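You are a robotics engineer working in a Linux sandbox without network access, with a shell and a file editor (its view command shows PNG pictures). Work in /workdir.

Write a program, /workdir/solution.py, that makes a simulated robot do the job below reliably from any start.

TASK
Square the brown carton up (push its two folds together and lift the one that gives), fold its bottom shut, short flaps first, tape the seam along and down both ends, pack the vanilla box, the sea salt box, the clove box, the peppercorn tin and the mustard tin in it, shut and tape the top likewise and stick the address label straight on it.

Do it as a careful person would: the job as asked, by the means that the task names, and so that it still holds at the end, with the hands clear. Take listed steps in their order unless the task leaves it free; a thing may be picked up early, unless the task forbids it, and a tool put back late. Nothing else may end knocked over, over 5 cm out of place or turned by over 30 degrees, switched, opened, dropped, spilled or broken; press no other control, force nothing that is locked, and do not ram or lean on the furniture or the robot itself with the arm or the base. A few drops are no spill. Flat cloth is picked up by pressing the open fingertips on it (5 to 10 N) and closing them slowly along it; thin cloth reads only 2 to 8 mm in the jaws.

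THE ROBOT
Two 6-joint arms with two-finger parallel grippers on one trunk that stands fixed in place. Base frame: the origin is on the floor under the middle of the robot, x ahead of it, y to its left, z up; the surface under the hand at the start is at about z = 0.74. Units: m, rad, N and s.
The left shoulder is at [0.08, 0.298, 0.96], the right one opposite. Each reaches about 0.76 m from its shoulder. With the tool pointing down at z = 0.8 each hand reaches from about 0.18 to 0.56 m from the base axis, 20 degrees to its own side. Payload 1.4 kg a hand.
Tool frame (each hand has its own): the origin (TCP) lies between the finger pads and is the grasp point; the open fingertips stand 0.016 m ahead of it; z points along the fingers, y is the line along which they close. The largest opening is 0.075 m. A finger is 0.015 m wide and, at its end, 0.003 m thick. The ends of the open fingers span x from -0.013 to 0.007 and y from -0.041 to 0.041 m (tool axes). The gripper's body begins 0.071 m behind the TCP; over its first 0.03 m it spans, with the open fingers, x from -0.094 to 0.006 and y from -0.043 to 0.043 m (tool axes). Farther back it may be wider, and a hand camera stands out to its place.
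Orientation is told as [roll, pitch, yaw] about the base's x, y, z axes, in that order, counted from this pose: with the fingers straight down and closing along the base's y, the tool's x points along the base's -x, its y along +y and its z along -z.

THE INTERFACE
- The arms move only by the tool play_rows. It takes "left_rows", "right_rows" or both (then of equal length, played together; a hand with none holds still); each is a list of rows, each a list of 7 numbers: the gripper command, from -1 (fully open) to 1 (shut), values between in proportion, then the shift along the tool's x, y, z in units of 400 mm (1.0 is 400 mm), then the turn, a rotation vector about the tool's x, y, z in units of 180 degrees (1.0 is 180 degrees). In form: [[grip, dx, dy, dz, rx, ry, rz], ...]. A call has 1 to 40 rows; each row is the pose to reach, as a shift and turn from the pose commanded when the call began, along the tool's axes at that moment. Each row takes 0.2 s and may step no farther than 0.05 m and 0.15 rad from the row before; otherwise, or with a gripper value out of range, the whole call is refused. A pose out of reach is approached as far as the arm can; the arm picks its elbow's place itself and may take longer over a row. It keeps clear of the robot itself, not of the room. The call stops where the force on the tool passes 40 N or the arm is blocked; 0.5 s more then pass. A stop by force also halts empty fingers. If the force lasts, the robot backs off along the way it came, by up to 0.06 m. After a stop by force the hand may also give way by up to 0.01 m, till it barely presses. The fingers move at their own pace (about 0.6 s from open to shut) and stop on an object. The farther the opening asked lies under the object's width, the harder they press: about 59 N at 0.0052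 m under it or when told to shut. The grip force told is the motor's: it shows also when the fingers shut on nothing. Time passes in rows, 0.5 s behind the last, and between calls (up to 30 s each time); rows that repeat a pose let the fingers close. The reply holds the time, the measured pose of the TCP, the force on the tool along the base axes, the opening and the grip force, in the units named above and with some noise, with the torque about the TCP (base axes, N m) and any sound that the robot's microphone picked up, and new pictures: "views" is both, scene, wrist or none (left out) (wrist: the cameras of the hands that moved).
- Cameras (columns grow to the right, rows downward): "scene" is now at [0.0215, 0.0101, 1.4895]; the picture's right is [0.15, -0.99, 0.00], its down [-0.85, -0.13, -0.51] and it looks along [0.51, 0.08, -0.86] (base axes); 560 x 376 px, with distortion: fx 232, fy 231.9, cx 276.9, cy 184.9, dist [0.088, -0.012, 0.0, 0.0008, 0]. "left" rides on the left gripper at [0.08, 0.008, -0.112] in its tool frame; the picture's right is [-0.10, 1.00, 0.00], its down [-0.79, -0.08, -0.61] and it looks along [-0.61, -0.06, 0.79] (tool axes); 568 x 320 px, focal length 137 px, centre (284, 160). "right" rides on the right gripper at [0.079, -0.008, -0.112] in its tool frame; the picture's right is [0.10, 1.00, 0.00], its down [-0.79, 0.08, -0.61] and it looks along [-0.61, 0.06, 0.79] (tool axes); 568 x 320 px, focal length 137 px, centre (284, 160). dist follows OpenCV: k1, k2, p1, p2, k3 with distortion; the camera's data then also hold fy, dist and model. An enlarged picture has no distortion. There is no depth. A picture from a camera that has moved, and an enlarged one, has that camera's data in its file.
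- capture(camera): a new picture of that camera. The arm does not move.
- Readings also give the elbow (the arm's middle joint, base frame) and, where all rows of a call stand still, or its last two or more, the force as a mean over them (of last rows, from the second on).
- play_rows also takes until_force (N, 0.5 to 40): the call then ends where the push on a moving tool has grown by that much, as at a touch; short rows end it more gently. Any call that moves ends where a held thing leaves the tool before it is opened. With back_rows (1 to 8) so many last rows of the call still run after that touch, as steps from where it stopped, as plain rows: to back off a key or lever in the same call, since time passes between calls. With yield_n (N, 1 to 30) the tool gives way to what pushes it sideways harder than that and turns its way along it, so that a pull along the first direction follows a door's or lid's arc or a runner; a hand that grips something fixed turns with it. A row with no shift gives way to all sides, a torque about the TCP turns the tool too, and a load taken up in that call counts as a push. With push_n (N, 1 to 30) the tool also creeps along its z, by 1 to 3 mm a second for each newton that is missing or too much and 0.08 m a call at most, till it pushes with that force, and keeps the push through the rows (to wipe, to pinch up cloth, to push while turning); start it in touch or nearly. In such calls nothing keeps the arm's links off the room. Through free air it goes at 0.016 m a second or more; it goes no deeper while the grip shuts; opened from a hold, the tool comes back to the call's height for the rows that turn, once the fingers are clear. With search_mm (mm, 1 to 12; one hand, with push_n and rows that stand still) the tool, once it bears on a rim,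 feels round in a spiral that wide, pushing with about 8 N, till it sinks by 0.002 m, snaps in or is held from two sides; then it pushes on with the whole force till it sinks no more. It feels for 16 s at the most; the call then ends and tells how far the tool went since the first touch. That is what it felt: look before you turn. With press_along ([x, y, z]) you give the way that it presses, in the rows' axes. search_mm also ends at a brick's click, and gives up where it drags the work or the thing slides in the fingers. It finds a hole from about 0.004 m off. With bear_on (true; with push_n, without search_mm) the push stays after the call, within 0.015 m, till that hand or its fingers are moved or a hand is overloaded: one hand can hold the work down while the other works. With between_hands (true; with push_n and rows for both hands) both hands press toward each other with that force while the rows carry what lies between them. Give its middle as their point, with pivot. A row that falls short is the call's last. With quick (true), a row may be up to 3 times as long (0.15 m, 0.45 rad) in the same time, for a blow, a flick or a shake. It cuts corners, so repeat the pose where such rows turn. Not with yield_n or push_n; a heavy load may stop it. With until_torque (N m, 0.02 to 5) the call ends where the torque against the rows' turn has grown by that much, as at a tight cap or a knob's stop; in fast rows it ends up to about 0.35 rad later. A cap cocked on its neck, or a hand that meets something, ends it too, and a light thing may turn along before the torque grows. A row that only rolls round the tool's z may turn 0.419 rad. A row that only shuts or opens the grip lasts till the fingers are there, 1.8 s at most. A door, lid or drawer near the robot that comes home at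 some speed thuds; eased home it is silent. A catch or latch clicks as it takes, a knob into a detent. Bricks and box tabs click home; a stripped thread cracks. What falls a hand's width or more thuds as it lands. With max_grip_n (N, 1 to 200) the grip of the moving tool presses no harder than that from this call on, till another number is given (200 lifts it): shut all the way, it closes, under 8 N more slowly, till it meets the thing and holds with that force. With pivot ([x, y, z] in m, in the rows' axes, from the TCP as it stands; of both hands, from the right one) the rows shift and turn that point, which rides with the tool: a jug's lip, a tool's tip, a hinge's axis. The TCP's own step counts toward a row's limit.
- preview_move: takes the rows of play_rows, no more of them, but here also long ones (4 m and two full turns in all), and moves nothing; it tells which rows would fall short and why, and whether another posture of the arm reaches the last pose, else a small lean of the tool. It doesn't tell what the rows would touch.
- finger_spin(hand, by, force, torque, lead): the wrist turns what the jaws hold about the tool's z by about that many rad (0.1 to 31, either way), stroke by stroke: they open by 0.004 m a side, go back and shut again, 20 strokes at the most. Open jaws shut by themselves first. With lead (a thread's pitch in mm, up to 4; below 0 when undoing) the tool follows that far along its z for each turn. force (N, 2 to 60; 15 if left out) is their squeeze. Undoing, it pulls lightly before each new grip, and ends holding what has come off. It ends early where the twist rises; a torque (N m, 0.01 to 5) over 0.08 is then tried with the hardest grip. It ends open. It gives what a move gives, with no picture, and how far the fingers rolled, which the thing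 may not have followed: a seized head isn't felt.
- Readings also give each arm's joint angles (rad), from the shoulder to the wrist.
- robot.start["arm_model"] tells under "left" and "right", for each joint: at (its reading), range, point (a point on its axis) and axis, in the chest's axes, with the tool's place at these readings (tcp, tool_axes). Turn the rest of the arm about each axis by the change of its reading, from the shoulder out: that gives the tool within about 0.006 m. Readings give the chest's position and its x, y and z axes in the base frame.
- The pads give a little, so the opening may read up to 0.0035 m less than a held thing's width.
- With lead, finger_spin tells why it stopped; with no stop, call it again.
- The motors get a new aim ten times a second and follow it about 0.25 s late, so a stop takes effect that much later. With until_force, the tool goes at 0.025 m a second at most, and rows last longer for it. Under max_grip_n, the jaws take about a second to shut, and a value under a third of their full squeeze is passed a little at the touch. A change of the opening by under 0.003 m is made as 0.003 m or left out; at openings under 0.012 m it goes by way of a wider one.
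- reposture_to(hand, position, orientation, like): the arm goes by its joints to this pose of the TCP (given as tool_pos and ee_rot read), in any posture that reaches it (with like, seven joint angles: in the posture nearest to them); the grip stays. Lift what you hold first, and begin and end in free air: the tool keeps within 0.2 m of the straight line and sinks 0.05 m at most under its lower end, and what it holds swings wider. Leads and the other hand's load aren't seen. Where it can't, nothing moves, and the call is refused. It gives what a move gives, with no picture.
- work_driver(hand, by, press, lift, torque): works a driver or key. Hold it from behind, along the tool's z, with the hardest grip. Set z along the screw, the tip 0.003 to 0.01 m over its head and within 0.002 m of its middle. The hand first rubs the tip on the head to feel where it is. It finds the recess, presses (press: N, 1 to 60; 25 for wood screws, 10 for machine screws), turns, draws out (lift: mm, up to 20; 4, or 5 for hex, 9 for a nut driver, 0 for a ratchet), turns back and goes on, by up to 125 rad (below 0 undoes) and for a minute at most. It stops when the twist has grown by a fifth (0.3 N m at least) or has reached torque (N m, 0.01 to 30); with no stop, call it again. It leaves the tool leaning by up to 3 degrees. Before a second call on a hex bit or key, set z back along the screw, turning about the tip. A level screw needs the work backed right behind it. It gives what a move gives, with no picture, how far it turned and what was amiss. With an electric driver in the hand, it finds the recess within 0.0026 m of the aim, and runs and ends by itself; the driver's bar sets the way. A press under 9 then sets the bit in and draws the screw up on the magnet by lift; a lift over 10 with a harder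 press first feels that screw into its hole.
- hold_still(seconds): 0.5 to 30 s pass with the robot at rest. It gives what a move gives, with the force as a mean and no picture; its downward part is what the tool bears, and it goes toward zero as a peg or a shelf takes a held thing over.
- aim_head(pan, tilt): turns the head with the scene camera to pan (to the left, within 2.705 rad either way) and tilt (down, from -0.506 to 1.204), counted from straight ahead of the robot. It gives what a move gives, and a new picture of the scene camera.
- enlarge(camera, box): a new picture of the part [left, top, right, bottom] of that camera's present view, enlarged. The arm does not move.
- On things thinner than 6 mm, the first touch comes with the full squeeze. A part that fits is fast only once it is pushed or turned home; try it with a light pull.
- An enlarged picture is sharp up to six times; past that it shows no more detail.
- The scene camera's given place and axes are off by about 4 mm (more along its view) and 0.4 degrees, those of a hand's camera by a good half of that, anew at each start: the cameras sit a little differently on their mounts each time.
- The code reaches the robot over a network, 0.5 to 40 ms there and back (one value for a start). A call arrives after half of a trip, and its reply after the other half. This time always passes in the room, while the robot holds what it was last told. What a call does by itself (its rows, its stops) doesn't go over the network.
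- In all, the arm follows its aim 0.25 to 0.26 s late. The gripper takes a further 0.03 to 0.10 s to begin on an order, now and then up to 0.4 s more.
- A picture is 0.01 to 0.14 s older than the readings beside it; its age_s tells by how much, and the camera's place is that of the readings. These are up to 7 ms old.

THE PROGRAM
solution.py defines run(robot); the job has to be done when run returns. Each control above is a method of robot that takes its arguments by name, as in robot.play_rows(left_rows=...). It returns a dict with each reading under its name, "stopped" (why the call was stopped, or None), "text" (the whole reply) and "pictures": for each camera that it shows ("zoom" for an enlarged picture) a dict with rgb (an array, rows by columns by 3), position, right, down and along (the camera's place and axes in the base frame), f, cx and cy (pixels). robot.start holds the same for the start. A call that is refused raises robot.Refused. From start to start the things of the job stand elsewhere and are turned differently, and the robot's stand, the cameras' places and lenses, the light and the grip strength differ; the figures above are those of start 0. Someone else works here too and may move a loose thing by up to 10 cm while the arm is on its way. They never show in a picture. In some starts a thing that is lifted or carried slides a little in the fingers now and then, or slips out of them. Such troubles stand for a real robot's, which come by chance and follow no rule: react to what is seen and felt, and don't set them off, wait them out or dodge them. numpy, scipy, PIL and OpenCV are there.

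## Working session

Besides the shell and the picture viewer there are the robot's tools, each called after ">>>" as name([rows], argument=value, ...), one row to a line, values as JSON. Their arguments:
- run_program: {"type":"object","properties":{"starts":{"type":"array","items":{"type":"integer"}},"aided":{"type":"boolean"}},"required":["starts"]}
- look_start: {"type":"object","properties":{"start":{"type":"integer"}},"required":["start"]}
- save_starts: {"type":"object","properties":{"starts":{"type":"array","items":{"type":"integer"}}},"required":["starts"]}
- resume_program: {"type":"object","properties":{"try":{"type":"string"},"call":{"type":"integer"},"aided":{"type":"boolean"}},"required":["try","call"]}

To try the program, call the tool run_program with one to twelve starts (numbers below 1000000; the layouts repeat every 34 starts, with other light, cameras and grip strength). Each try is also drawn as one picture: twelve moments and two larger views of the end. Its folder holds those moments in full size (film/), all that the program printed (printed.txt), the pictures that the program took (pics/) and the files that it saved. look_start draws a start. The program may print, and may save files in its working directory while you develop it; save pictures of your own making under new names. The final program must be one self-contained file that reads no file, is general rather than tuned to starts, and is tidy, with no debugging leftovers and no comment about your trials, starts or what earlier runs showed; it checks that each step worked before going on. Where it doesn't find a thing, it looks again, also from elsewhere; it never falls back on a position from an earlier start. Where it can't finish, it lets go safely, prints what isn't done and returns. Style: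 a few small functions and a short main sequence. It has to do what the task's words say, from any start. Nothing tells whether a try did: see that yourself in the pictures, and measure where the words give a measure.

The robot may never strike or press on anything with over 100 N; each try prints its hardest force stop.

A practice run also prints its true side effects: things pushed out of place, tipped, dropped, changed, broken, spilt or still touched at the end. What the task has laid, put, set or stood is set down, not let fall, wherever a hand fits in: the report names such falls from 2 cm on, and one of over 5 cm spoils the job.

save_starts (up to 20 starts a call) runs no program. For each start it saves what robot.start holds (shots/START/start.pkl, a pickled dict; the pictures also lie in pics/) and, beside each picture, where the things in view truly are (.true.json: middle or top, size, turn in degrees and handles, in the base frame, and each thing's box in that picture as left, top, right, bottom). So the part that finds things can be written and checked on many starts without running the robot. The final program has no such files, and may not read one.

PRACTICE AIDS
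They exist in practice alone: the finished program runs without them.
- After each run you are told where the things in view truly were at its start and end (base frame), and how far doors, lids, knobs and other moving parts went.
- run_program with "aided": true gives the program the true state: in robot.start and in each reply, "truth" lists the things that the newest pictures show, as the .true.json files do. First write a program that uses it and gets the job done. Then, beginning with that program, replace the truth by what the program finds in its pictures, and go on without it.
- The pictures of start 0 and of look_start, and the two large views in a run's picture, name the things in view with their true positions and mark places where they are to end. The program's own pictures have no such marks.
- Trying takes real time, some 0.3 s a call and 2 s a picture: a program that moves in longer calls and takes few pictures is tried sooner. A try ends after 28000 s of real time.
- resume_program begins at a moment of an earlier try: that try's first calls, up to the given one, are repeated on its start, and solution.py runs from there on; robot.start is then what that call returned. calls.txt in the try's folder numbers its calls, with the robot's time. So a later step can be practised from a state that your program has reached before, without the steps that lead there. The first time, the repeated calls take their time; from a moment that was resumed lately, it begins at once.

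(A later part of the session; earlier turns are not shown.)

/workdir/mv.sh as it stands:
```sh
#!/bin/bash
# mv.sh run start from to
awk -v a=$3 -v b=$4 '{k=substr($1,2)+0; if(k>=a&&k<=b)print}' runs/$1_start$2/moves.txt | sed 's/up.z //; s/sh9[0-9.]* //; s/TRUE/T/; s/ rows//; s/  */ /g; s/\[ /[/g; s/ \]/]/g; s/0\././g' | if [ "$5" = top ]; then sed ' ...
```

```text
truly, at the end (base frame, m): brown carton middle [0.515, 0.088, 0.792], turned -9.0 degrees; vanilla box middle [0.478, 0.062, 0.76], turned -8.0 degrees; brown carton inside top [0.503, 0.012, 0.748], turned -9.0 degrees; sea salt box middle [0.446, 0.0, 0.767], turned 170.0 degrees; clove box middle [0.582, 0.037, 0.765], turned 170.0 degrees; peppercorn tin middle [0.57, -0.029, 0.767], turned -159.0 degrees; mustard tin middle [0.513, -0.007, 0.765], turned -35.0 degrees; address label middle [0.516, -0.023, 0.845], turned -100.0 degrees; brown carton left top flap middle [0.439, 0.023, 0.839], turned to 89.9 degrees (shut 90.0, open 0.0); brown carton front top flap middle [0.509, 0.05, 0.843], turned to 90.2 degrees (shut 90.0, open 0.0); brown carton left wall middle [0.401, 0.028, 0.792], turned to 87.5 degrees (shut 90.0, open 0.0); brown carton back top flap middle [0.504, -0.027, 0.843], turned to 90.1 degrees (shut 90.0, open 0.0); brown carton back wall middle [0.498, -0.065, 0.792], turned to 92.5 degrees (shut 90.0, open 0.0); red tape gun middle [0.571, -0.486, 0.769], turned 12.0 degrees; label feeder middle [0.658, -0.301, 0.777], turned -80.0 degrees; brown carton left bottom flap middle [0.439, 0.023, 0.745], turned to 89.7 degrees (shut 90.0, open 0.0)
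truly, parts that move: brown carton left wall turns from 90 (shut) to 0 (open) degrees: 2 at the start, 2 to 135 on the way, 87.5 at the end; brown carton left bottom flap turns from 90 (shut) to 0 (open) degrees: 0 at the start, 0 to 152.9 on the way, 89.7 at the end; brown carton left top flap turns from 90 (shut) to 0 (open) degrees: 0 at the start, -51.1 to 132 on the way, 89.9 at the end; brown carton front bottom flap turns from 90 (shut) to 0 (open) degrees: 0 at the start, 0 to 90.4 on the way, 90 at the end; brown carton front top flap turns from 90 (shut) to 0 (open) degrees: 0 at the start, -0.1 to 90.3 on the way, 90.2 at the end; brown carton back bottom flap turns from 90 (shut) to 0 (open) degrees: 0 at the start, 0 to 90.4 on the way, 90 at the end; brown carton back wall turns from 90 (shut) to 0 (open) degrees: 178 at the start, 45 to 178 on the way, 92.5 at the end; brown carton back top flap turns from 90 (shut) to 0 (open) degrees: 0 at the start, -7.8 to 90.3 on the way, 90.1 at the end
#520 1282s END cpu 119 TRUE[0.504 0.012 0.792] y81.3 up+z tilt0 sh92.5 bot ?,90,?,? top 90,90,90,?

start 94: the program ran to its end; ended at 1953 s after 887 calls; force stops 0; side effects: none; picture: runs/064_start94/film.png
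truly, at the start (base frame, m): brown carton middle [0.421, -0.022, 0.742], turned -85.0 degrees; vanilla box middle [0.484, 0.158, 0.753], turned 152.0 degrees; brown carton inside top [0.376, -0.026, 0.818], turned -85.0 degrees; sea salt box middle [0.66, 0.173, 0.76], turned -110.0 degrees; clove box middle [0.588, 0.088, 0.758], turned 96.0 degrees; peppercorn tin middle [0.452, 0.322, 0.76], turned -171.0 degrees; mustard tin middle [0.635, 0.317, 0.76], turned 163.0 degrees; address label middle [0.588, -0.35, 0.815], turned -94.0 degrees; brown carton back bottom flap middle [0.345, -0.179, 0.751], turned to 0.0 degrees (shut 90.0, open 0.0); brown carton front bottom flap middle [0.332, -0.03, 0.742], turned to 0.0 degrees (shut 90.0, open 0.0); brown carton left bottom flap middle [0.333, 0.0, 0.748], turned to 0.0 degrees (shut 90.0, open 0.0); brown carton back wall middle [0.433, -0.172, 0.751], turned to 178.0 degrees (shut 90.0, open 0.0); brown carton left wall middle [0.418, 0.008, 0.748], turned to 2.0 degrees (shut 90.0, open 0.0); brown carton back top flap middle [0.522, -0.164, 0.751], turned to 0.0 degrees (shut 90.0, open 0.0); brown carton front top flap middle [0.509, -0.015, 0.742], turned to 0.0 degrees (shut 90.0, open 0.0); brown carton left top flap middle [0.503, 0.015, 0.748], turned to 0.0 degrees (shut 90.0, open 0.0)
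truly, at the end (base frame, m): brown carton middle [0.508, 0.091, 0.792], turned -9.0 degrees; vanilla box middle [0.47, 0.065, 0.76], turned 171.0 degrees; sea salt box middle [0.442, -0.001, 0.767], turned 172.0 degrees; clove box middle [0.569, 0.042, 0.765], turned -10.0 degrees; peppercorn tin middle [0.562, -0.031, 0.767], turned 163.0 degrees; mustard tin middle [0.503, -0.006, 0.765], turned 175.0 degrees; address label middle [0.588, -0.35, 0.815], turned -94.0 degrees; brown carton left top flap middle [0.431, 0.026, 0.839], turned to 90.0 degrees (shut 90.0, open 0.0); brown carton front top flap middle [0.502, 0.053, 0.843], turned to 90.3 degrees (shut 90.0, open 0.0); red tape gun middle [0.46, -0.498, 0.769], turned 1.0 degrees; brown carton left wall middle [0.393, 0.031, 0.792], turned to 88.1 degrees (shut 90.0, open 0.0); brown carton back top flap middle [0.495, -0.024, 0.843], turned to 90.0 degrees (shut 90.0, open 0.0); brown carton back wall middle [0.489, -0.062, 0.792], turned to 91.9 degrees (shut 90.0, open 0.0); label feeder middle [0.614, -0.351, 0.777], turned -94.0 degrees; brown carton left bottom flap middle [0.431, 0.026, 0.745], turned to 89.7 degrees (shut 90.0, open 0.0); brown carton front bottom flap middle [0.502, 0.053, 0.742], turned to 90.0 degrees (shut 90.0, open 0.0)
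truly, parts that move: brown carton back bottom flap turns from 90 (shut) to 0 (open) degrees: 0 at the start, 0 to 90.5 on the way, 90 at the end; brown carton front bottom flap turns from 90 (shut) to 0 (open) degrees: 0 at the start, 0 to 90.4 on the way, 90 at the end; brown carton left bottom flap turns from 90 (shut) to 0 (open) degrees: 0 at the start, 0 to 152.3 on the way, 89.7 at the end; brown carton back wall turns from 90 (shut) to 0 (open) degrees: 178 at the start, 45 to 178 on the way, 91.9 at the end; brown carton left wall turns from 90 (shut) to 0 (open) degrees: 2 at the start, 2 to 135 on the way, 88.1 at the end; brown carton back top flap turns from 90 (shut) to 0 (open) degrees: 0 at the start, -6.6 to 90.3 on the way, 90 at the end; brown carton front top flap turns from 90 (shut) to 0 (open) degrees: 0 at the start, -0.6 to 90.3 on the way, 90.3 at the end; brown carton left top flap turns from 90 (shut) to 0 (open) degrees: 0 at the start, -50.2 to 131.2 on the way, 90 at the end
#450 1143s Trying again: the tape did not stick
#463 1165s Trying again: the tape did not stick
#476 1187s Trying again: the tape did not stick
#489 1210s Trying again: the tape did not stick
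#502 1232s Trying again: the tape did not stick
#536 1304s Trying again: the tape did not stick
#548 1326s Trying again: the tape did not stick
#560 1347s Trying again: the tape did not stick
#572 1368s Trying again: the tape did not stick
#584 1390s Trying again: the tape did not stick
#627 1481s Trying again: the tape did not stick
#638 1502s Trying again: the tape did not stick
#651 1525s Trying again: the tape did not stick
#663 1546s Trying again: the tape did not stick
#676 1568s Trying again: the tape did not stick
#704 1629s Trying again: the tape gun is not where it was
#799 1812s Trying again: the hand did not get the label
#819 1844s Trying again: the hand did not get the label
#840 1877s Trying again: the hand did not get the label
#861 1912s Trying again: the hand did not get the label
#882 1945s Stopped: the hand did not get the label. Not done: sticking the label on.
#887 1953s END cpu 143 TRUE[0.496 0.015 0.792] y81.1 up+z tilt0 sh91.9 bot ?,90,?,? top 90,90,90,?

start 95: the program ran to its end; ended at 397 s after 184 calls; force stops 0; side effects: none; picture: runs/064_start95/film.png
truly, at the start (base frame, m): brown carton middle [0.318, -0.104, 0.742], turned -92.0 degrees; vanilla box middle [0.571, 0.16, 0.753], turned -95.0 degrees; brown carton inside top [0.273, -0.103, 0.818], turned -92.0 degrees; sea salt box middle [0.25, 0.303, 0.76], turned 147.0 degrees; clove box middle [0.52, -0.112, 0.758], turned 155.0 degrees; peppercorn tin middle [0.496, 0.212, 0.76], turned 78.0 degrees; mustard tin middle [0.381, 0.202, 0.76], turned -4.0 degrees; address label middle [0.5, -0.425, 0.815], turned -90.0 degrees; red tape gun middle [0.394, -0.548, 0.769], turned 5.0 degrees; label feeder middle [0.526, -0.425, 0.777], turned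 -90.0 degrees; brown carton right wall middle [0.313, -0.284, 0.744], turned to 2.0 degrees (shut 90.0, open 0.0); brown carton right bottom flap middle [0.228, -0.282, 0.744], turned to -0.0 degrees (shut 90.0, open 0.0); brown carton back wall middle [0.313, -0.254, 0.751], turned to 178.0 degrees (shut 90.0, open 0.0); brown carton back top flap middle [0.402, -0.257, 0.751], turned to 0.0 degrees (shut 90.0, open 0.0); brown carton back bottom flap middle [0.225, -0.251, 0.751], turned to 0.0 degrees (shut 90.0, open 0.0)
truly, at the end (base frame, m): brown carton middle [0.419, 0.145, 0.742], turned -79.0 degrees; vanilla box middle [0.361, 0.278, 0.753], turned -180.0 degrees; brown carton inside top [0.376, 0.137, 0.818], turned -79.0 degrees; sea salt box middle [0.25, 0.303, 0.76], turned 147.0 degrees; clove box middle [0.44, 0.394, 0.758], turned -141.0 degrees; peppercorn tin middle [0.349, 0.375, 0.76], turned 65.0 degrees; mustard tin middle [0.467, 0.304, 0.76], turned -127.0 degrees; address label middle [0.5, -0.425, 0.815], turned -90.0 degrees; brown carton left bottom flap middle [0.329, 0.166, 0.777], turned to -0.3 degrees (shut 90.0, open 0.0); brown carton left wall middle [0.412, 0.182, 0.777], turned to 24.7 degrees (shut 90.0, open 0.0); brown carton left top flap middle [0.495, 0.199, 0.777], turned to -0.3 degrees (shut 90.0, open 0.0); brown carton front bottom flap middle [0.332, 0.128, 0.742], turned to 1.1 degrees (shut 90.0, open 0.0); label feeder middle [0.526, -0.425, 0.777], turned -90.0 degrees; red tape gun middle [0.394, -0.548, 0.769], turned 5.0 degrees; brown carton front top flap middle [0.507, 0.162, 0.742], turned to 1.0 degrees (shut 90.0, open 0.0); brown carton back bottom flap middle [0.359, -0.006, 0.808], turned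 to 0.0 degrees (shut 90.0, open 0.0)
truly, parts that move: brown carton right wall turns from 90 (shut) to 0 (open) degrees: 2 at the start, 2 to 2 on the way, 2 at the end; brown carton right bottom flap turns from 90 (shut) to 0 (open) degrees: -0 at the start, -0 to 0.2 on the way, 0.2 at the end; brown carton back wall turns from 90 (shut) to 0 (open) degrees: 178 at the start, 97.5 to 178 on the way, 155.3 at the end; brown carton back top flap turns from 90 (shut) to 0 (open) degrees: 0 at the start, -0.1 to 0 on the way, -0 at the end; brown carton back bottom flap turns from 90 (shut) to 0 (open) degrees: 0 at the start, 0 to 0 on the way, 0 at the end; brown carton left top flap turns from 90 (shut) to 0 (open) degrees: 0 at the start, -0.3 to 0 on the way, -0.3 at the end; brown carton left wall turns from 90 (shut) to 0 (open) degrees: 2 at the start, 2 to 82.5 on the way, 24.7 at the end; brown carton front top flap turns from 90 (shut) to 0 (open) degrees: 0 at the start, 0 to 1 on the way, 1 at the end
#54 124s Trying again: the hand did not get the mustard tin
solution.py:2147: UserWarning: Optimal rotation is not uniquely or poorly defined for the given sets of vectors.
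  A, B = np.array(A), np.array(B); R = Rotation.align_vectors(B - B.mean(0), A - A.mean(0))[0].as_matrix()
#105 241s REACH right hand out of reach, approached as far as the arm can: row 2 (row 2: the arm would meet the robot's body; short by 0
#105 241s Trying again: a hand is out of reach
#146 343s Trying again: the carton does not look as it should
#157 357s Trying again: the carton does not look as it should
#168 372s Trying again: the carton does not look as it should
#179 387s Stopped: the carton does not look as it should. Not done: squaring the carton, shutting its bottom, taping its bottom, packing it, shutting its top, taping its top, putting the tape gun back, sticking the label on.
#184 397s END cpu 77 TRUE[0.419 0.145 0.819] y11.1 up+y tilt0 sh155.3 bot 1,-0,0,? top 1,-0,?,?

start 100: the program ran to its end; ended at 1345 s after 556 calls; force stops 0; side effects: none; picture: runs/064_start100/film.png
truly, at the start (base frame, m): vanilla box middle [0.299, 0.181, 0.753], turned 43.0 degrees; brown carton inside top [0.407, 0.017, 0.818], turned -122.0 degrees; sea salt box middle [0.663, 0.341, 0.76], turned -9.0 degrees; clove box middle [0.331, 0.412, 0.758], turned -44.0 degrees; peppercorn tin middle [0.321, 0.31, 0.76], turned -4.0 degrees; mustard tin middle [0.498, 0.391, 0.76], turned -67.0 degrees; address label middle [0.662, -0.29, 0.815], turned -90.0 degrees; brown carton back bottom flap middle [0.29, -0.086, 0.751], turned to 0.0 degrees (shut 90.0, open 0.0); brown carton right bottom flap middle [0.277, -0.114, 0.744], turned to -0.0 degrees (shut 90.0, open 0.0); brown carton back wall middle [0.365, -0.133, 0.751], turned to 178.0 degrees (shut 90.0, open 0.0); brown carton front bottom flap middle [0.37, 0.041, 0.742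], turned to 0.0 degrees (shut 90.0, open 0.0); brown carton left bottom flap middle [0.389, 0.064, 0.748], turned to 0.0 degrees (shut 90.0, open 0.0); brown carton left wall middle [0.461, 0.019, 0.748], turned to 2.0 degrees (shut 90.0, open 0.0); brown carton back top flap middle [0.44, -0.181, 0.751], turned to 0.0 degrees (shut 90.0, open 0.0); brown carton left top flap middle [0.533, -0.026, 0.748], turned to 0.0 degrees (shut 90.0, open 0.0)
truly, at the end (base frame, m): brown carton middle [0.495, 0.084, 0.792], turned -9.0 degrees; vanilla box middle [0.452, 0.059, 0.76], turned -7.0 degrees; brown carton inside top [0.483, 0.008, 0.748], turned -9.0 degrees; sea salt box middle [0.427, -0.005, 0.767], turned -10.0 degrees; clove box middle [0.554, 0.034, 0.765], turned -10.0 degrees; peppercorn tin middle [0.542, -0.037, 0.767], turned 44.0 degrees; mustard tin middle [0.489, -0.011, 0.765], turned -58.0 degrees; address label middle [0.497, -0.024, 0.845], turned -99.0 degrees; brown carton left top flap middle [0.418, 0.02, 0.839], turned to 89.8 degrees (shut 90.0, open 0.0); brown carton front top flap middle [0.489, 0.047, 0.843], turned to 90.1 degrees (shut 90.0, open 0.0); brown carton left wall middle [0.38, 0.025, 0.792], turned to 88.1 degrees (shut 90.0, open 0.0); brown carton back top flap middle [0.482, -0.03, 0.843], turned to 90.1 degrees (shut 90.0, open 0.0); brown carton back wall middle [0.476, -0.068, 0.792], turned to 91.9 degrees (shut 90.0, open 0.0); red tape gun middle [0.568, -0.477, 0.769], turned 11.0 degrees; brown carton left bottom flap middle [0.418, 0.02, 0.745], turned to 89.7 degrees (shut 90.0, open 0.0); brown carton front bottom flap middle [0.489, 0.047, 0.742], turned to 90.0 degrees (shut 90.0, open 0.0)
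truly, parts that move: brown carton back bottom flap turns from 90 (shut) to 0 (open) degrees: 0 at the start, 0 to 90.4 on the way, 90 at the end; brown carton right bottom flap turns from 90 (shut) to 0 (open) degrees: -0 at the start, -0 to 153 on the way, 89.7 at the end; brown carton back wall turns from 90 (shut) to 0 (open) degrees: 178 at the start, 45 to 178 on the way, 91.9 at the end; brown carton front bottom flap turns from 90 (shut) to 0 (open) degrees: 0 at the start, 0 to 90.4 on the way, 90 at the end; brown carton left bottom flap turns from 90 (shut) to 0 (open) degrees: 0 at the start, 0 to 152.7 on the way, 89.7 at the end; brown carton left wall turns from 90 (shut) to 0 (open) degrees: 2 at the start, 2 to 135 on the way, 88.1 at the end; brown carton back top flap turns from 90 (shut) to 0 (open) degrees: 0 at the start, -4.9 to 90.3 on the way, 90.1 at the end; brown carton left top flap turns from 90 (shut) to 0 (open) degrees: 0 at the start, -51.4 to 132 on the way, 89.8 at the end
#521 1281s Trying again: the hand did not get the label
#556 1345s END cpu 125 TRUE[0.483 0.009 0.792] y81.0 up+z tilt0 sh91.9 bot 90,90,?,? top 90,90,90,?

start 80: the program ran to its end; ended at 1313 s after 550 calls; force stops 0; side effects: none; picture: runs/064_start80/film.png
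truly, at the start (base frame, m): brown carton middle [0.418, -0.033, 0.742], turned -98.0 degrees; vanilla box middle [0.5, 0.251, 0.753], turned 38.0 degrees; brown carton inside top [0.374, -0.027, 0.818], turned -98.0 degrees; sea salt box middle [0.614, 0.358, 0.76], turned 168.0 degrees; clove box middle [0.351, 0.291, 0.758], turned 5.0 degrees; peppercorn tin middle [0.592, 0.126, 0.76], turned -121.0 degrees; mustard tin middle [0.669, 0.277, 0.76], turned 153.0 degrees; address label middle [0.589, -0.274, 0.815], turned -120.0 degrees; brown carton back bottom flap middle [0.309, -0.169, 0.751], turned to 0.0 degrees (shut 90.0, open 0.0); brown carton back wall middle [0.397, -0.182, 0.751], turned to 178.0 degrees (shut 90.0, open 0.0); red tape gun middle [0.558, -0.482, 0.769], turned 1.0 degrees; brown carton back top flap middle [0.485, -0.194, 0.751], turned to 0.0 degrees (shut 90.0, open 0.0); label feeder middle [0.612, -0.287, 0.777], turned -120.0 degrees
truly, at the end (base frame, m): brown carton middle [0.502, 0.07, 0.792], turned -9.0 degrees; vanilla box middle [0.462, 0.045, 0.76], turned -10.0 degrees; brown carton inside top [0.49, -0.005, 0.748], turned -9.0 degrees; sea salt box middle [0.426, -0.017, 0.767], turned 171.0 degrees; clove box middle [0.56, 0.021, 0.765], turned -11.0 degrees; peppercorn tin middle [0.553, -0.05, 0.767], turned -11.0 degrees; mustard tin middle [0.498, -0.027, 0.765], turned 140.0 degrees; address label middle [0.499, -0.036, 0.845], turned -100.0 degrees; brown carton back top flap middle [0.49, -0.044, 0.843], turned to 90.1 degrees (shut 90.0, open 0.0); brown carton back wall middle [0.484, -0.082, 0.792], turned to 92.6 degrees (shut 90.0, open 0.0); brown carton left top flap middle [0.425, 0.007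, 0.839], turned to 89.9 degrees (shut 90.0, open 0.0); brown carton front top flap middle [0.496, 0.033, 0.843], turned to 90.2 degrees (shut 90.0, open 0.0); label feeder middle [0.612, -0.287, 0.777], turned -120.0 degrees; brown carton left wall middle [0.387, 0.011, 0.792], turned to 87.4 degrees (shut 90.0, open 0.0); red tape gun middle [0.555, -0.479, 0.769], turned 2.0 degrees; brown carton right top flap middle [0.56, -0.018, 0.839], turned to 89.9 degrees (shut 90.0, open 0.0)
truly, parts that move: brown carton back bottom flap turns from 90 (shut) to 0 (open) degrees: 0 at the start, 0 to 90.4 on the way, 90 at the end; brown carton back wall turns from 90 (shut) to 0 (open) degrees: 178 at the start, 45 to 178 on the way, 92.6 at the end; brown carton back top flap turns from 90 (shut) to 0 (open) degrees: 0 at the start, -6 to 90.3 on the way, 90.1 at the end; brown carton left wall turns from 90 (shut) to 0 (open) degrees: 2 at the start, 2 to 135 on the way, 87.4 at the end; brown carton left bottom flap turns from 90 (shut) to 0 (open) degrees: 0 at the start, 0 to 152.2 on the way, 89.7 at the end; brown carton front bottom flap turns from 90 (shut) to 0 (open) degrees: 0 at the start, 0 to 90.4 on the way, 90 at the end; brown carton left top flap turns from 90 (shut) to 0 (open) degrees: 0 at the start, -55.2 to 132.1 on the way, 89.9 at the end; brown carton front top flap turns from 90 (shut) to 0 (open) degrees: 0 at the start, -0.2 to 90.3 on the way, 90.2 at the end
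#94 215s Trying again: the folds did not give
#550 1313s END cpu 120 TRUE[ 0.489 -0.005  0.792] y80.8 up+z tilt0 sh92.6 bot ?,?,?,? top 90,90,90,90

start 76: the program ran to its end; ended at 1364 s after 556 calls; force stops 0; side effects: none; picture: runs/064_start76/film.png
truly, at the start (base frame, m): vanilla box middle [0.588, 0.232, 0.753], turned -150.0 degrees; brown carton inside top [0.387, 0.09, 0.818], turned -95.0 degrees; sea salt box middle [0.586, 0.435, 0.76], turned -33.0 degrees; clove box middle [0.659, 0.057, 0.758], turned 163.0 degrees; peppercorn tin middle [0.473, 0.44, 0.76], turned -22.0 degrees; mustard tin middle [0.391, 0.261, 0.76], turned -157.0 degrees; address label middle [0.6, -0.275, 0.815], turned -90.0 degrees; brown carton back bottom flap middle [0.329, -0.056, 0.751], turned to 0.0 degrees (shut 90.0, open 0.0); brown carton front bottom flap middle [0.343, 0.094, 0.742], turned to 0.0 degrees (shut 90.0, open 0.0); brown carton back wall middle [0.418, -0.064, 0.751], turned to 178.0 degrees (shut 90.0, open 0.0); brown carton left bottom flap middle [0.35, 0.123, 0.748], turned to 0.0 degrees (shut 90.0, open 0.0); brown carton left wall middle [0.435, 0.115, 0.748], turned to 2.0 degrees (shut 90.0, open 0.0); brown carton back top flap middle [0.506, -0.072, 0.751], turned to 0.0 degrees (shut 90.0, open 0.0); brown carton left top flap middle [0.519, 0.107, 0.748], turned to 0.0 degrees (shut 90.0, open 0.0)
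truly, at the end (base frame, m): brown carton middle [0.51, 0.086, 0.792], turned -9.0 degrees; vanilla box middle [0.468, 0.062, 0.76], turned 174.0 degrees; brown carton inside top [0.498, 0.01, 0.748], turned -9.0 degrees; sea salt box middle [0.434, -0.001, 0.767], turned -9.0 degrees; clove box middle [0.568, 0.036, 0.765], turned 173.0 degrees; peppercorn tin middle [0.558, -0.032, 0.767], turned 29.0 degrees; mustard tin middle [0.504, -0.01, 0.765], turned 76.0 degrees; address label middle [0.508, -0.023, 0.845], turned -99.0 degrees; red tape gun middle [0.486, -0.397, 0.769], turned 5.0 degrees; brown carton left top flap middle [0.431, 0.021, 0.839], turned to 89.9 degrees (shut 90.0, open 0.0); brown carton front top flap middle [0.504, 0.048, 0.843], turned to 90.2 degrees (shut 90.0, open 0.0); brown carton left wall middle [0.393, 0.026, 0.792], turned to 89.1 degrees (shut 90.0, open 0.0); brown carton back top flap middle [0.494, -0.029, 0.843], turned to 90.1 degrees (shut 90.0, open 0.0); brown carton back wall middle [0.489, -0.066, 0.792], turned to 90.9 degrees (shut 90.0, open 0.0); label feeder middle [0.626, -0.275, 0.777], turned -90.0 degrees; brown carton left bottom flap middle [0.431, 0.021, 0.745], turned to 89.7 degrees (shut 90.0, open 0.0)
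truly, parts that move: brown carton back bottom flap turns from 90 (shut) to 0 (open) degrees: 0 at the start, 0 to 90.5 on the way, 90 at the end; brown carton front bottom flap turns from 90 (shut) to 0 (open) degrees: 0 at the start, 0 to 90.5 on the way, 90 at the end; brown carton back wall turns from 90 (shut) to 0 (open) degrees: 178 at the start, 45 to 178 on the way, 90.9 at the end; brown carton left bottom flap turns from 90 (shut) to 0 (open) degrees: 0 at the start, 0 to 153 on the way, 89.7 at the end; brown carton left wall turns from 90 (shut) to 0 (open) degrees: 2 at the start, 2 to 135 on the way, 89.1 at the end; brown carton back top flap turns from 90 (shut) to 0 (open) degrees: 0 at the start, -7.4 to 90.3 on the way, 90.1 at the end; brown carton left top flap turns from 90 (shut) to 0 (open) degrees: 0 at the start, -52.1 to 132 on the way, 89.9 at the end; brown carton front top flap turns from 90 (shut) to 0 (open) degrees: 0 at the start, 0 to 90.3 on the way, 90.2 at the end
#556 1364s END cpu 128 TRUE[0.498 0.01  0.792] y81.2 up+z tilt0 sh90.9 bot ?,90,?,? top 90,90,90,?

start 88: the program ran to its end; ended at 1058 s after 420 calls; force stops 5, the hardest at 42 N; side effects: none; picture: runs/064_start88/film.png
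truly, at the start (base frame, m): brown carton middle [0.415, 0.102, 0.742], turned -73.0 degrees; vanilla box middle [0.424, 0.378, 0.753], turned -109.0 degrees; brown carton inside top [0.372, 0.089, 0.818], turned -73.0 degrees; sea salt box middle [0.563, 0.197, 0.76], turned -26.0 degrees; clove box middle [0.516, 0.343, 0.758], turned 58.0 degrees; peppercorn tin middle [0.692, 0.374, 0.76], turned 6.0 degrees; mustard tin middle [0.334, 0.405, 0.76], turned 78.0 degrees; address label middle [0.645, -0.306, 0.815], turned -102.0 degrees; brown carton back bottom flap middle [0.372, -0.067, 0.751], turned to 0.0 degrees (shut 90.0, open 0.0); brown carton front bottom flap middle [0.33, 0.076, 0.742], turned to 0.0 degrees (shut 90.0, open 0.0); brown carton left bottom flap middle [0.325, 0.106, 0.748], turned to 0.0 degrees (shut 90.0, open 0.0); brown carton back wall middle [0.458, -0.042, 0.751], turned to 178.0 degrees (shut 90.0, open 0.0); brown carton left wall middle [0.406, 0.131, 0.748], turned to 2.0 degrees (shut 90.0, open 0.0); brown carton left top flap middle [0.488, 0.155, 0.748], turned to 0.0 degrees (shut 90.0, open 0.0); brown carton front top flap middle [0.5, 0.127, 0.742], turned to 0.0 degrees (shut 90.0, open 0.0); brown carton back top flap middle [0.543, -0.017, 0.751], turned to 0.0 degrees (shut 90.0, open 0.0)
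truly, at the end (base frame, m): brown carton middle [0.518, -0.001, 0.792], turned -90.0 degrees; vanilla box middle [0.485, 0.034, 0.76], turned 90.0 degrees; brown carton inside top [0.441, -0.001, 0.748], turned -90.0 degrees; sea salt box middle [0.425, 0.059, 0.767], turned -90.0 degrees; clove box middle [0.476, -0.07, 0.765], turned -88.0 degrees; peppercorn tin middle [0.412, -0.077, 0.767], turned -89.0 degrees; mustard tin middle [0.424, -0.008, 0.765], turned -86.0 degrees; address label middle [0.645, -0.306, 0.815], turned -102.0 degrees; brown carton left top flap middle [0.441, 0.108, 0.877], turned to -5.9 degrees (shut 90.0, open 0.0); brown carton right top flap middle [0.441, -0.114, 0.877], turned to -6.2 degrees (shut 90.0, open 0.0); brown carton left wall middle [0.441, 0.104, 0.792], turned to 88.6 degrees (shut 90.0, open 0.0); brown carton right wall middle [0.441, -0.11, 0.792], turned to 88.6 degrees (shut 90.0, open 0.0); brown carton back top flap middle [0.367, -0.004, 0.881], turned to 3.0 degrees (shut 90.0, open 0.0); red tape gun middle [0.53, -0.483, 0.769], turned 49.0 degrees; brown carton back wall middle [0.364, -0.004, 0.792], turned to 91.4 degrees (shut 90.0, open 0.0); brown carton left bottom flap middle [0.442, 0.066, 0.745], turned to 89.7 degrees (shut 90.0, open 0.0)
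truly, parts that move: brown carton back bottom flap turns from 90 (shut) to 0 (open) degrees: 0 at the start, 0 to 90.5 on the way, 90 at the end; brown carton front bottom flap turns from 90 (shut) to 0 (open) degrees: 0 at the start, 0 to 90.5 on the way, 90 at the end; brown carton left bottom flap turns from 90 (shut) to 0 (open) degrees: 0 at the start, 0 to 153.1 on the way, 89.7 at the end; brown carton back wall turns from 90 (shut) to 0 (open) degrees: 178 at the start, 45 to 178 on the way, 91.4 at the end; brown carton left wall turns from 90 (shut) to 0 (open) degrees: 2 at the start, 2 to 135 on the way, 88.6 at the end; brown carton left top flap turns from 90 (shut) to 0 (open) degrees: 0 at the start, -49.1 to 2.4 on the way, -5.9 at the end; brown carton front top flap turns from 90 (shut) to 0 (open) degrees: 0 at the start, -0.3 to 2.2 on the way, 0.3 at the end; brown carton back top flap turns from 90 (shut) to 0 (open) degrees: 0 at the start, 0 to 3 on the way, 3 at the end
#290 767s Trying again: the sea salt box is not where it was
#375 969s STOP stopped in row 19 (right hand): the force on the tool passed its limit at 41 N (the readings are from after the stop); the commanded pose is now the m
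#375 969s Trying again: stopped in row 19 (right hand): the force on the tool passed its limit at 41 N (the readings are from after the stop); the commanded pose is now the measured one
#385 989s STOP stopped in row 18 (left hand): the force on the tool passed its limit at 41 N (the readings are from after the stop); the commanded pose is now the me
#385 989s Trying again: stopped in row 18 (left hand): the force on the tool passed its limit at 41 N (the readings are from after the stop); the commanded pose is now the measured one
#395 1010s STOP stopped in row 18 (left hand): the force on the tool passed its limit at 40 N (the readings are from after the stop); the commanded pose is now the me
#395 1010s Trying again: stopped in row 18 (left hand): the force on the tool passed its limit at 40 N (the readings are from after the stop); the commanded pose is now the measured one
#405 1030s STOP stopped in row 19 (right hand): the force on the tool passed its limit at 42 N (the readings are from after the stop); the commanded pose is now the m
#405 1030s Trying again: stopped in row 19 (right hand): the force on the tool passed its limit at 42 N (the readings are from after the stop); the commanded pose is now the measured one
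#415 1050s STOP stopped in row 19 (left hand): the force on the tool passed its limit at 42 N (the readings are from after the stop); the commanded pose is now the me
#415 1050s Stopped: stopped in row 19 (left hand): the force on the tool passed its limit at 42 N (the readings are from after the stop); the commanded pose is now the measured one. Not done: shutting its top, taping its top, putting the tape gun back, sticking the label on.
#420 1058s END cpu 118 TRUE[ 0.441 -0.001  0.792] y-0.1 up+z tilt0 sh91.4 bot ?,90,?,? top ?,-6,3,-6
```

```bash
cd /workdir; ./mv.sh 064 88 370 376 top | cut -c1-220; sed -n '/#36[0-9] .* shut_top/,+8p' runs/064_start88/log.txt | cut -c1-200; ls runs/064_start88/film
```

```text
#370 958s 11 L[.322 .308 1.045] e[2 -2 5] w0 R[.321 -.309 1.044] e[1 1 4] w0 F[2 -1 2] F[1 0 0] T[.434 -.001 .793] y.1 tilt0 top 0,-21,3,-22
#372 961s 13 L[.424 .15 .886] e[1 0 1] w30 R[.332 -.306 1.033] e[1 1 4] w0 F[-6 -1 0] F[2 0 1] T[.434 -.001 .793] y.1 tilt0 top 0,-21,3,?
#373 964s 13 L[.424 .15 .886] e[1 0 1] w30 R[.423 -.148 .884] e[0 1 0] w30 F[-2 -1 0] F[-5 2 1] T[.434 -.001 .793] y.1 tilt0 top 0,-21,3,-22
#374 965s 2 L[.424 .149 .885] e[1 -1 0] w30 R[.422 -.148 .884] e[-1 0 0] w30 F[2 1 1] F[-4 1 -1] T[.434 -.001 .793] y.1 tilt0 top 0,-21,3,-22
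#376 970s 1 L[.417 .119 .872] e[3 -1 -1] w30 R[.419 -.117 .875] e[2 1 0] w30 F[-3 4 4] F[-7 -4 2] T[.435 -.002 .792] y.5 tilt0 top 0,2,3,2
#360 935s shut_top
 #360 935s shut_flaps 132 30
  #360 935s fold_short_flaps 132 30
   #360 935s steer [0.425 0.    0.   ]
    #362 939s carton [ 0.396  0.004 -6.303] sh91.3 high [ -0. -26.   0. -28.] met0.98  TRUE[0.407 0.001 0.792] y-6.2 up+z tilt0 sh91.4 bot ?,?,?,? top 0,-27,3,-28
    #362 939s spin [0.425 0.    0.945] .
     #368 952s end spin TRUE[ 0.434 -0.001  0.793] y0.1 up+z tilt0 sh91.4 bot ?,90,?,90 top 0,-21,3,-22
    #371 958s carton [ 0.423  0.001 -0.055] sh91.4 high [  0. -20.   0. -22.] met0.99  TRUE[ 0.434 -0.001  0.793] y0.1 up+z tilt0 sh91.4 bot ?,90,?,? top 0,-21,3,-22
    #371 958s end steer TRUE[ 0.434 -0.001  0.793] y0.1 up+z tilt0 sh91.4 bot ?,90,?,? top 0,-21,3,-22
00_0s.png
01_20s.png
02_62s.png
03_115s.png
04_145s.png
05_209s.png
06_317s.png
07_410s.png
08_524s.png
09_649s.png
10_912s.png
11_1058s.png
```

```bash
cd /workdir && wc -l src/*.py && ls runs | tail -30
```

```text
   301 src/a_motion.py
   144 src/b_space.py
   230 src/c_sight.py
   149 src/d_things.py
   154 src/e_bench.py
    88 src/f_survey.py
   194 src/g_items.py
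   248 src/h_carton.py
   164 src/i_flaps.py
   201 src/j_tape.py
   118 src/k_label.py
   113 src/l_main.py
   170 src/z_dev.py
  2274 total
057_start65
058_start68
058_start69
058_start71
058_start72
058_start73
058_start77
058_start81
058_start87
058_start90
058_start91
058_start97
058_start99
059_start87
060_start87
061_start87
062_start87
063_start87
064_start100
064_start74
064_start76
064_start79
064_start80
064_start82
064_start83
064_start84
064_start85
064_start88
064_start94
064_start95
```

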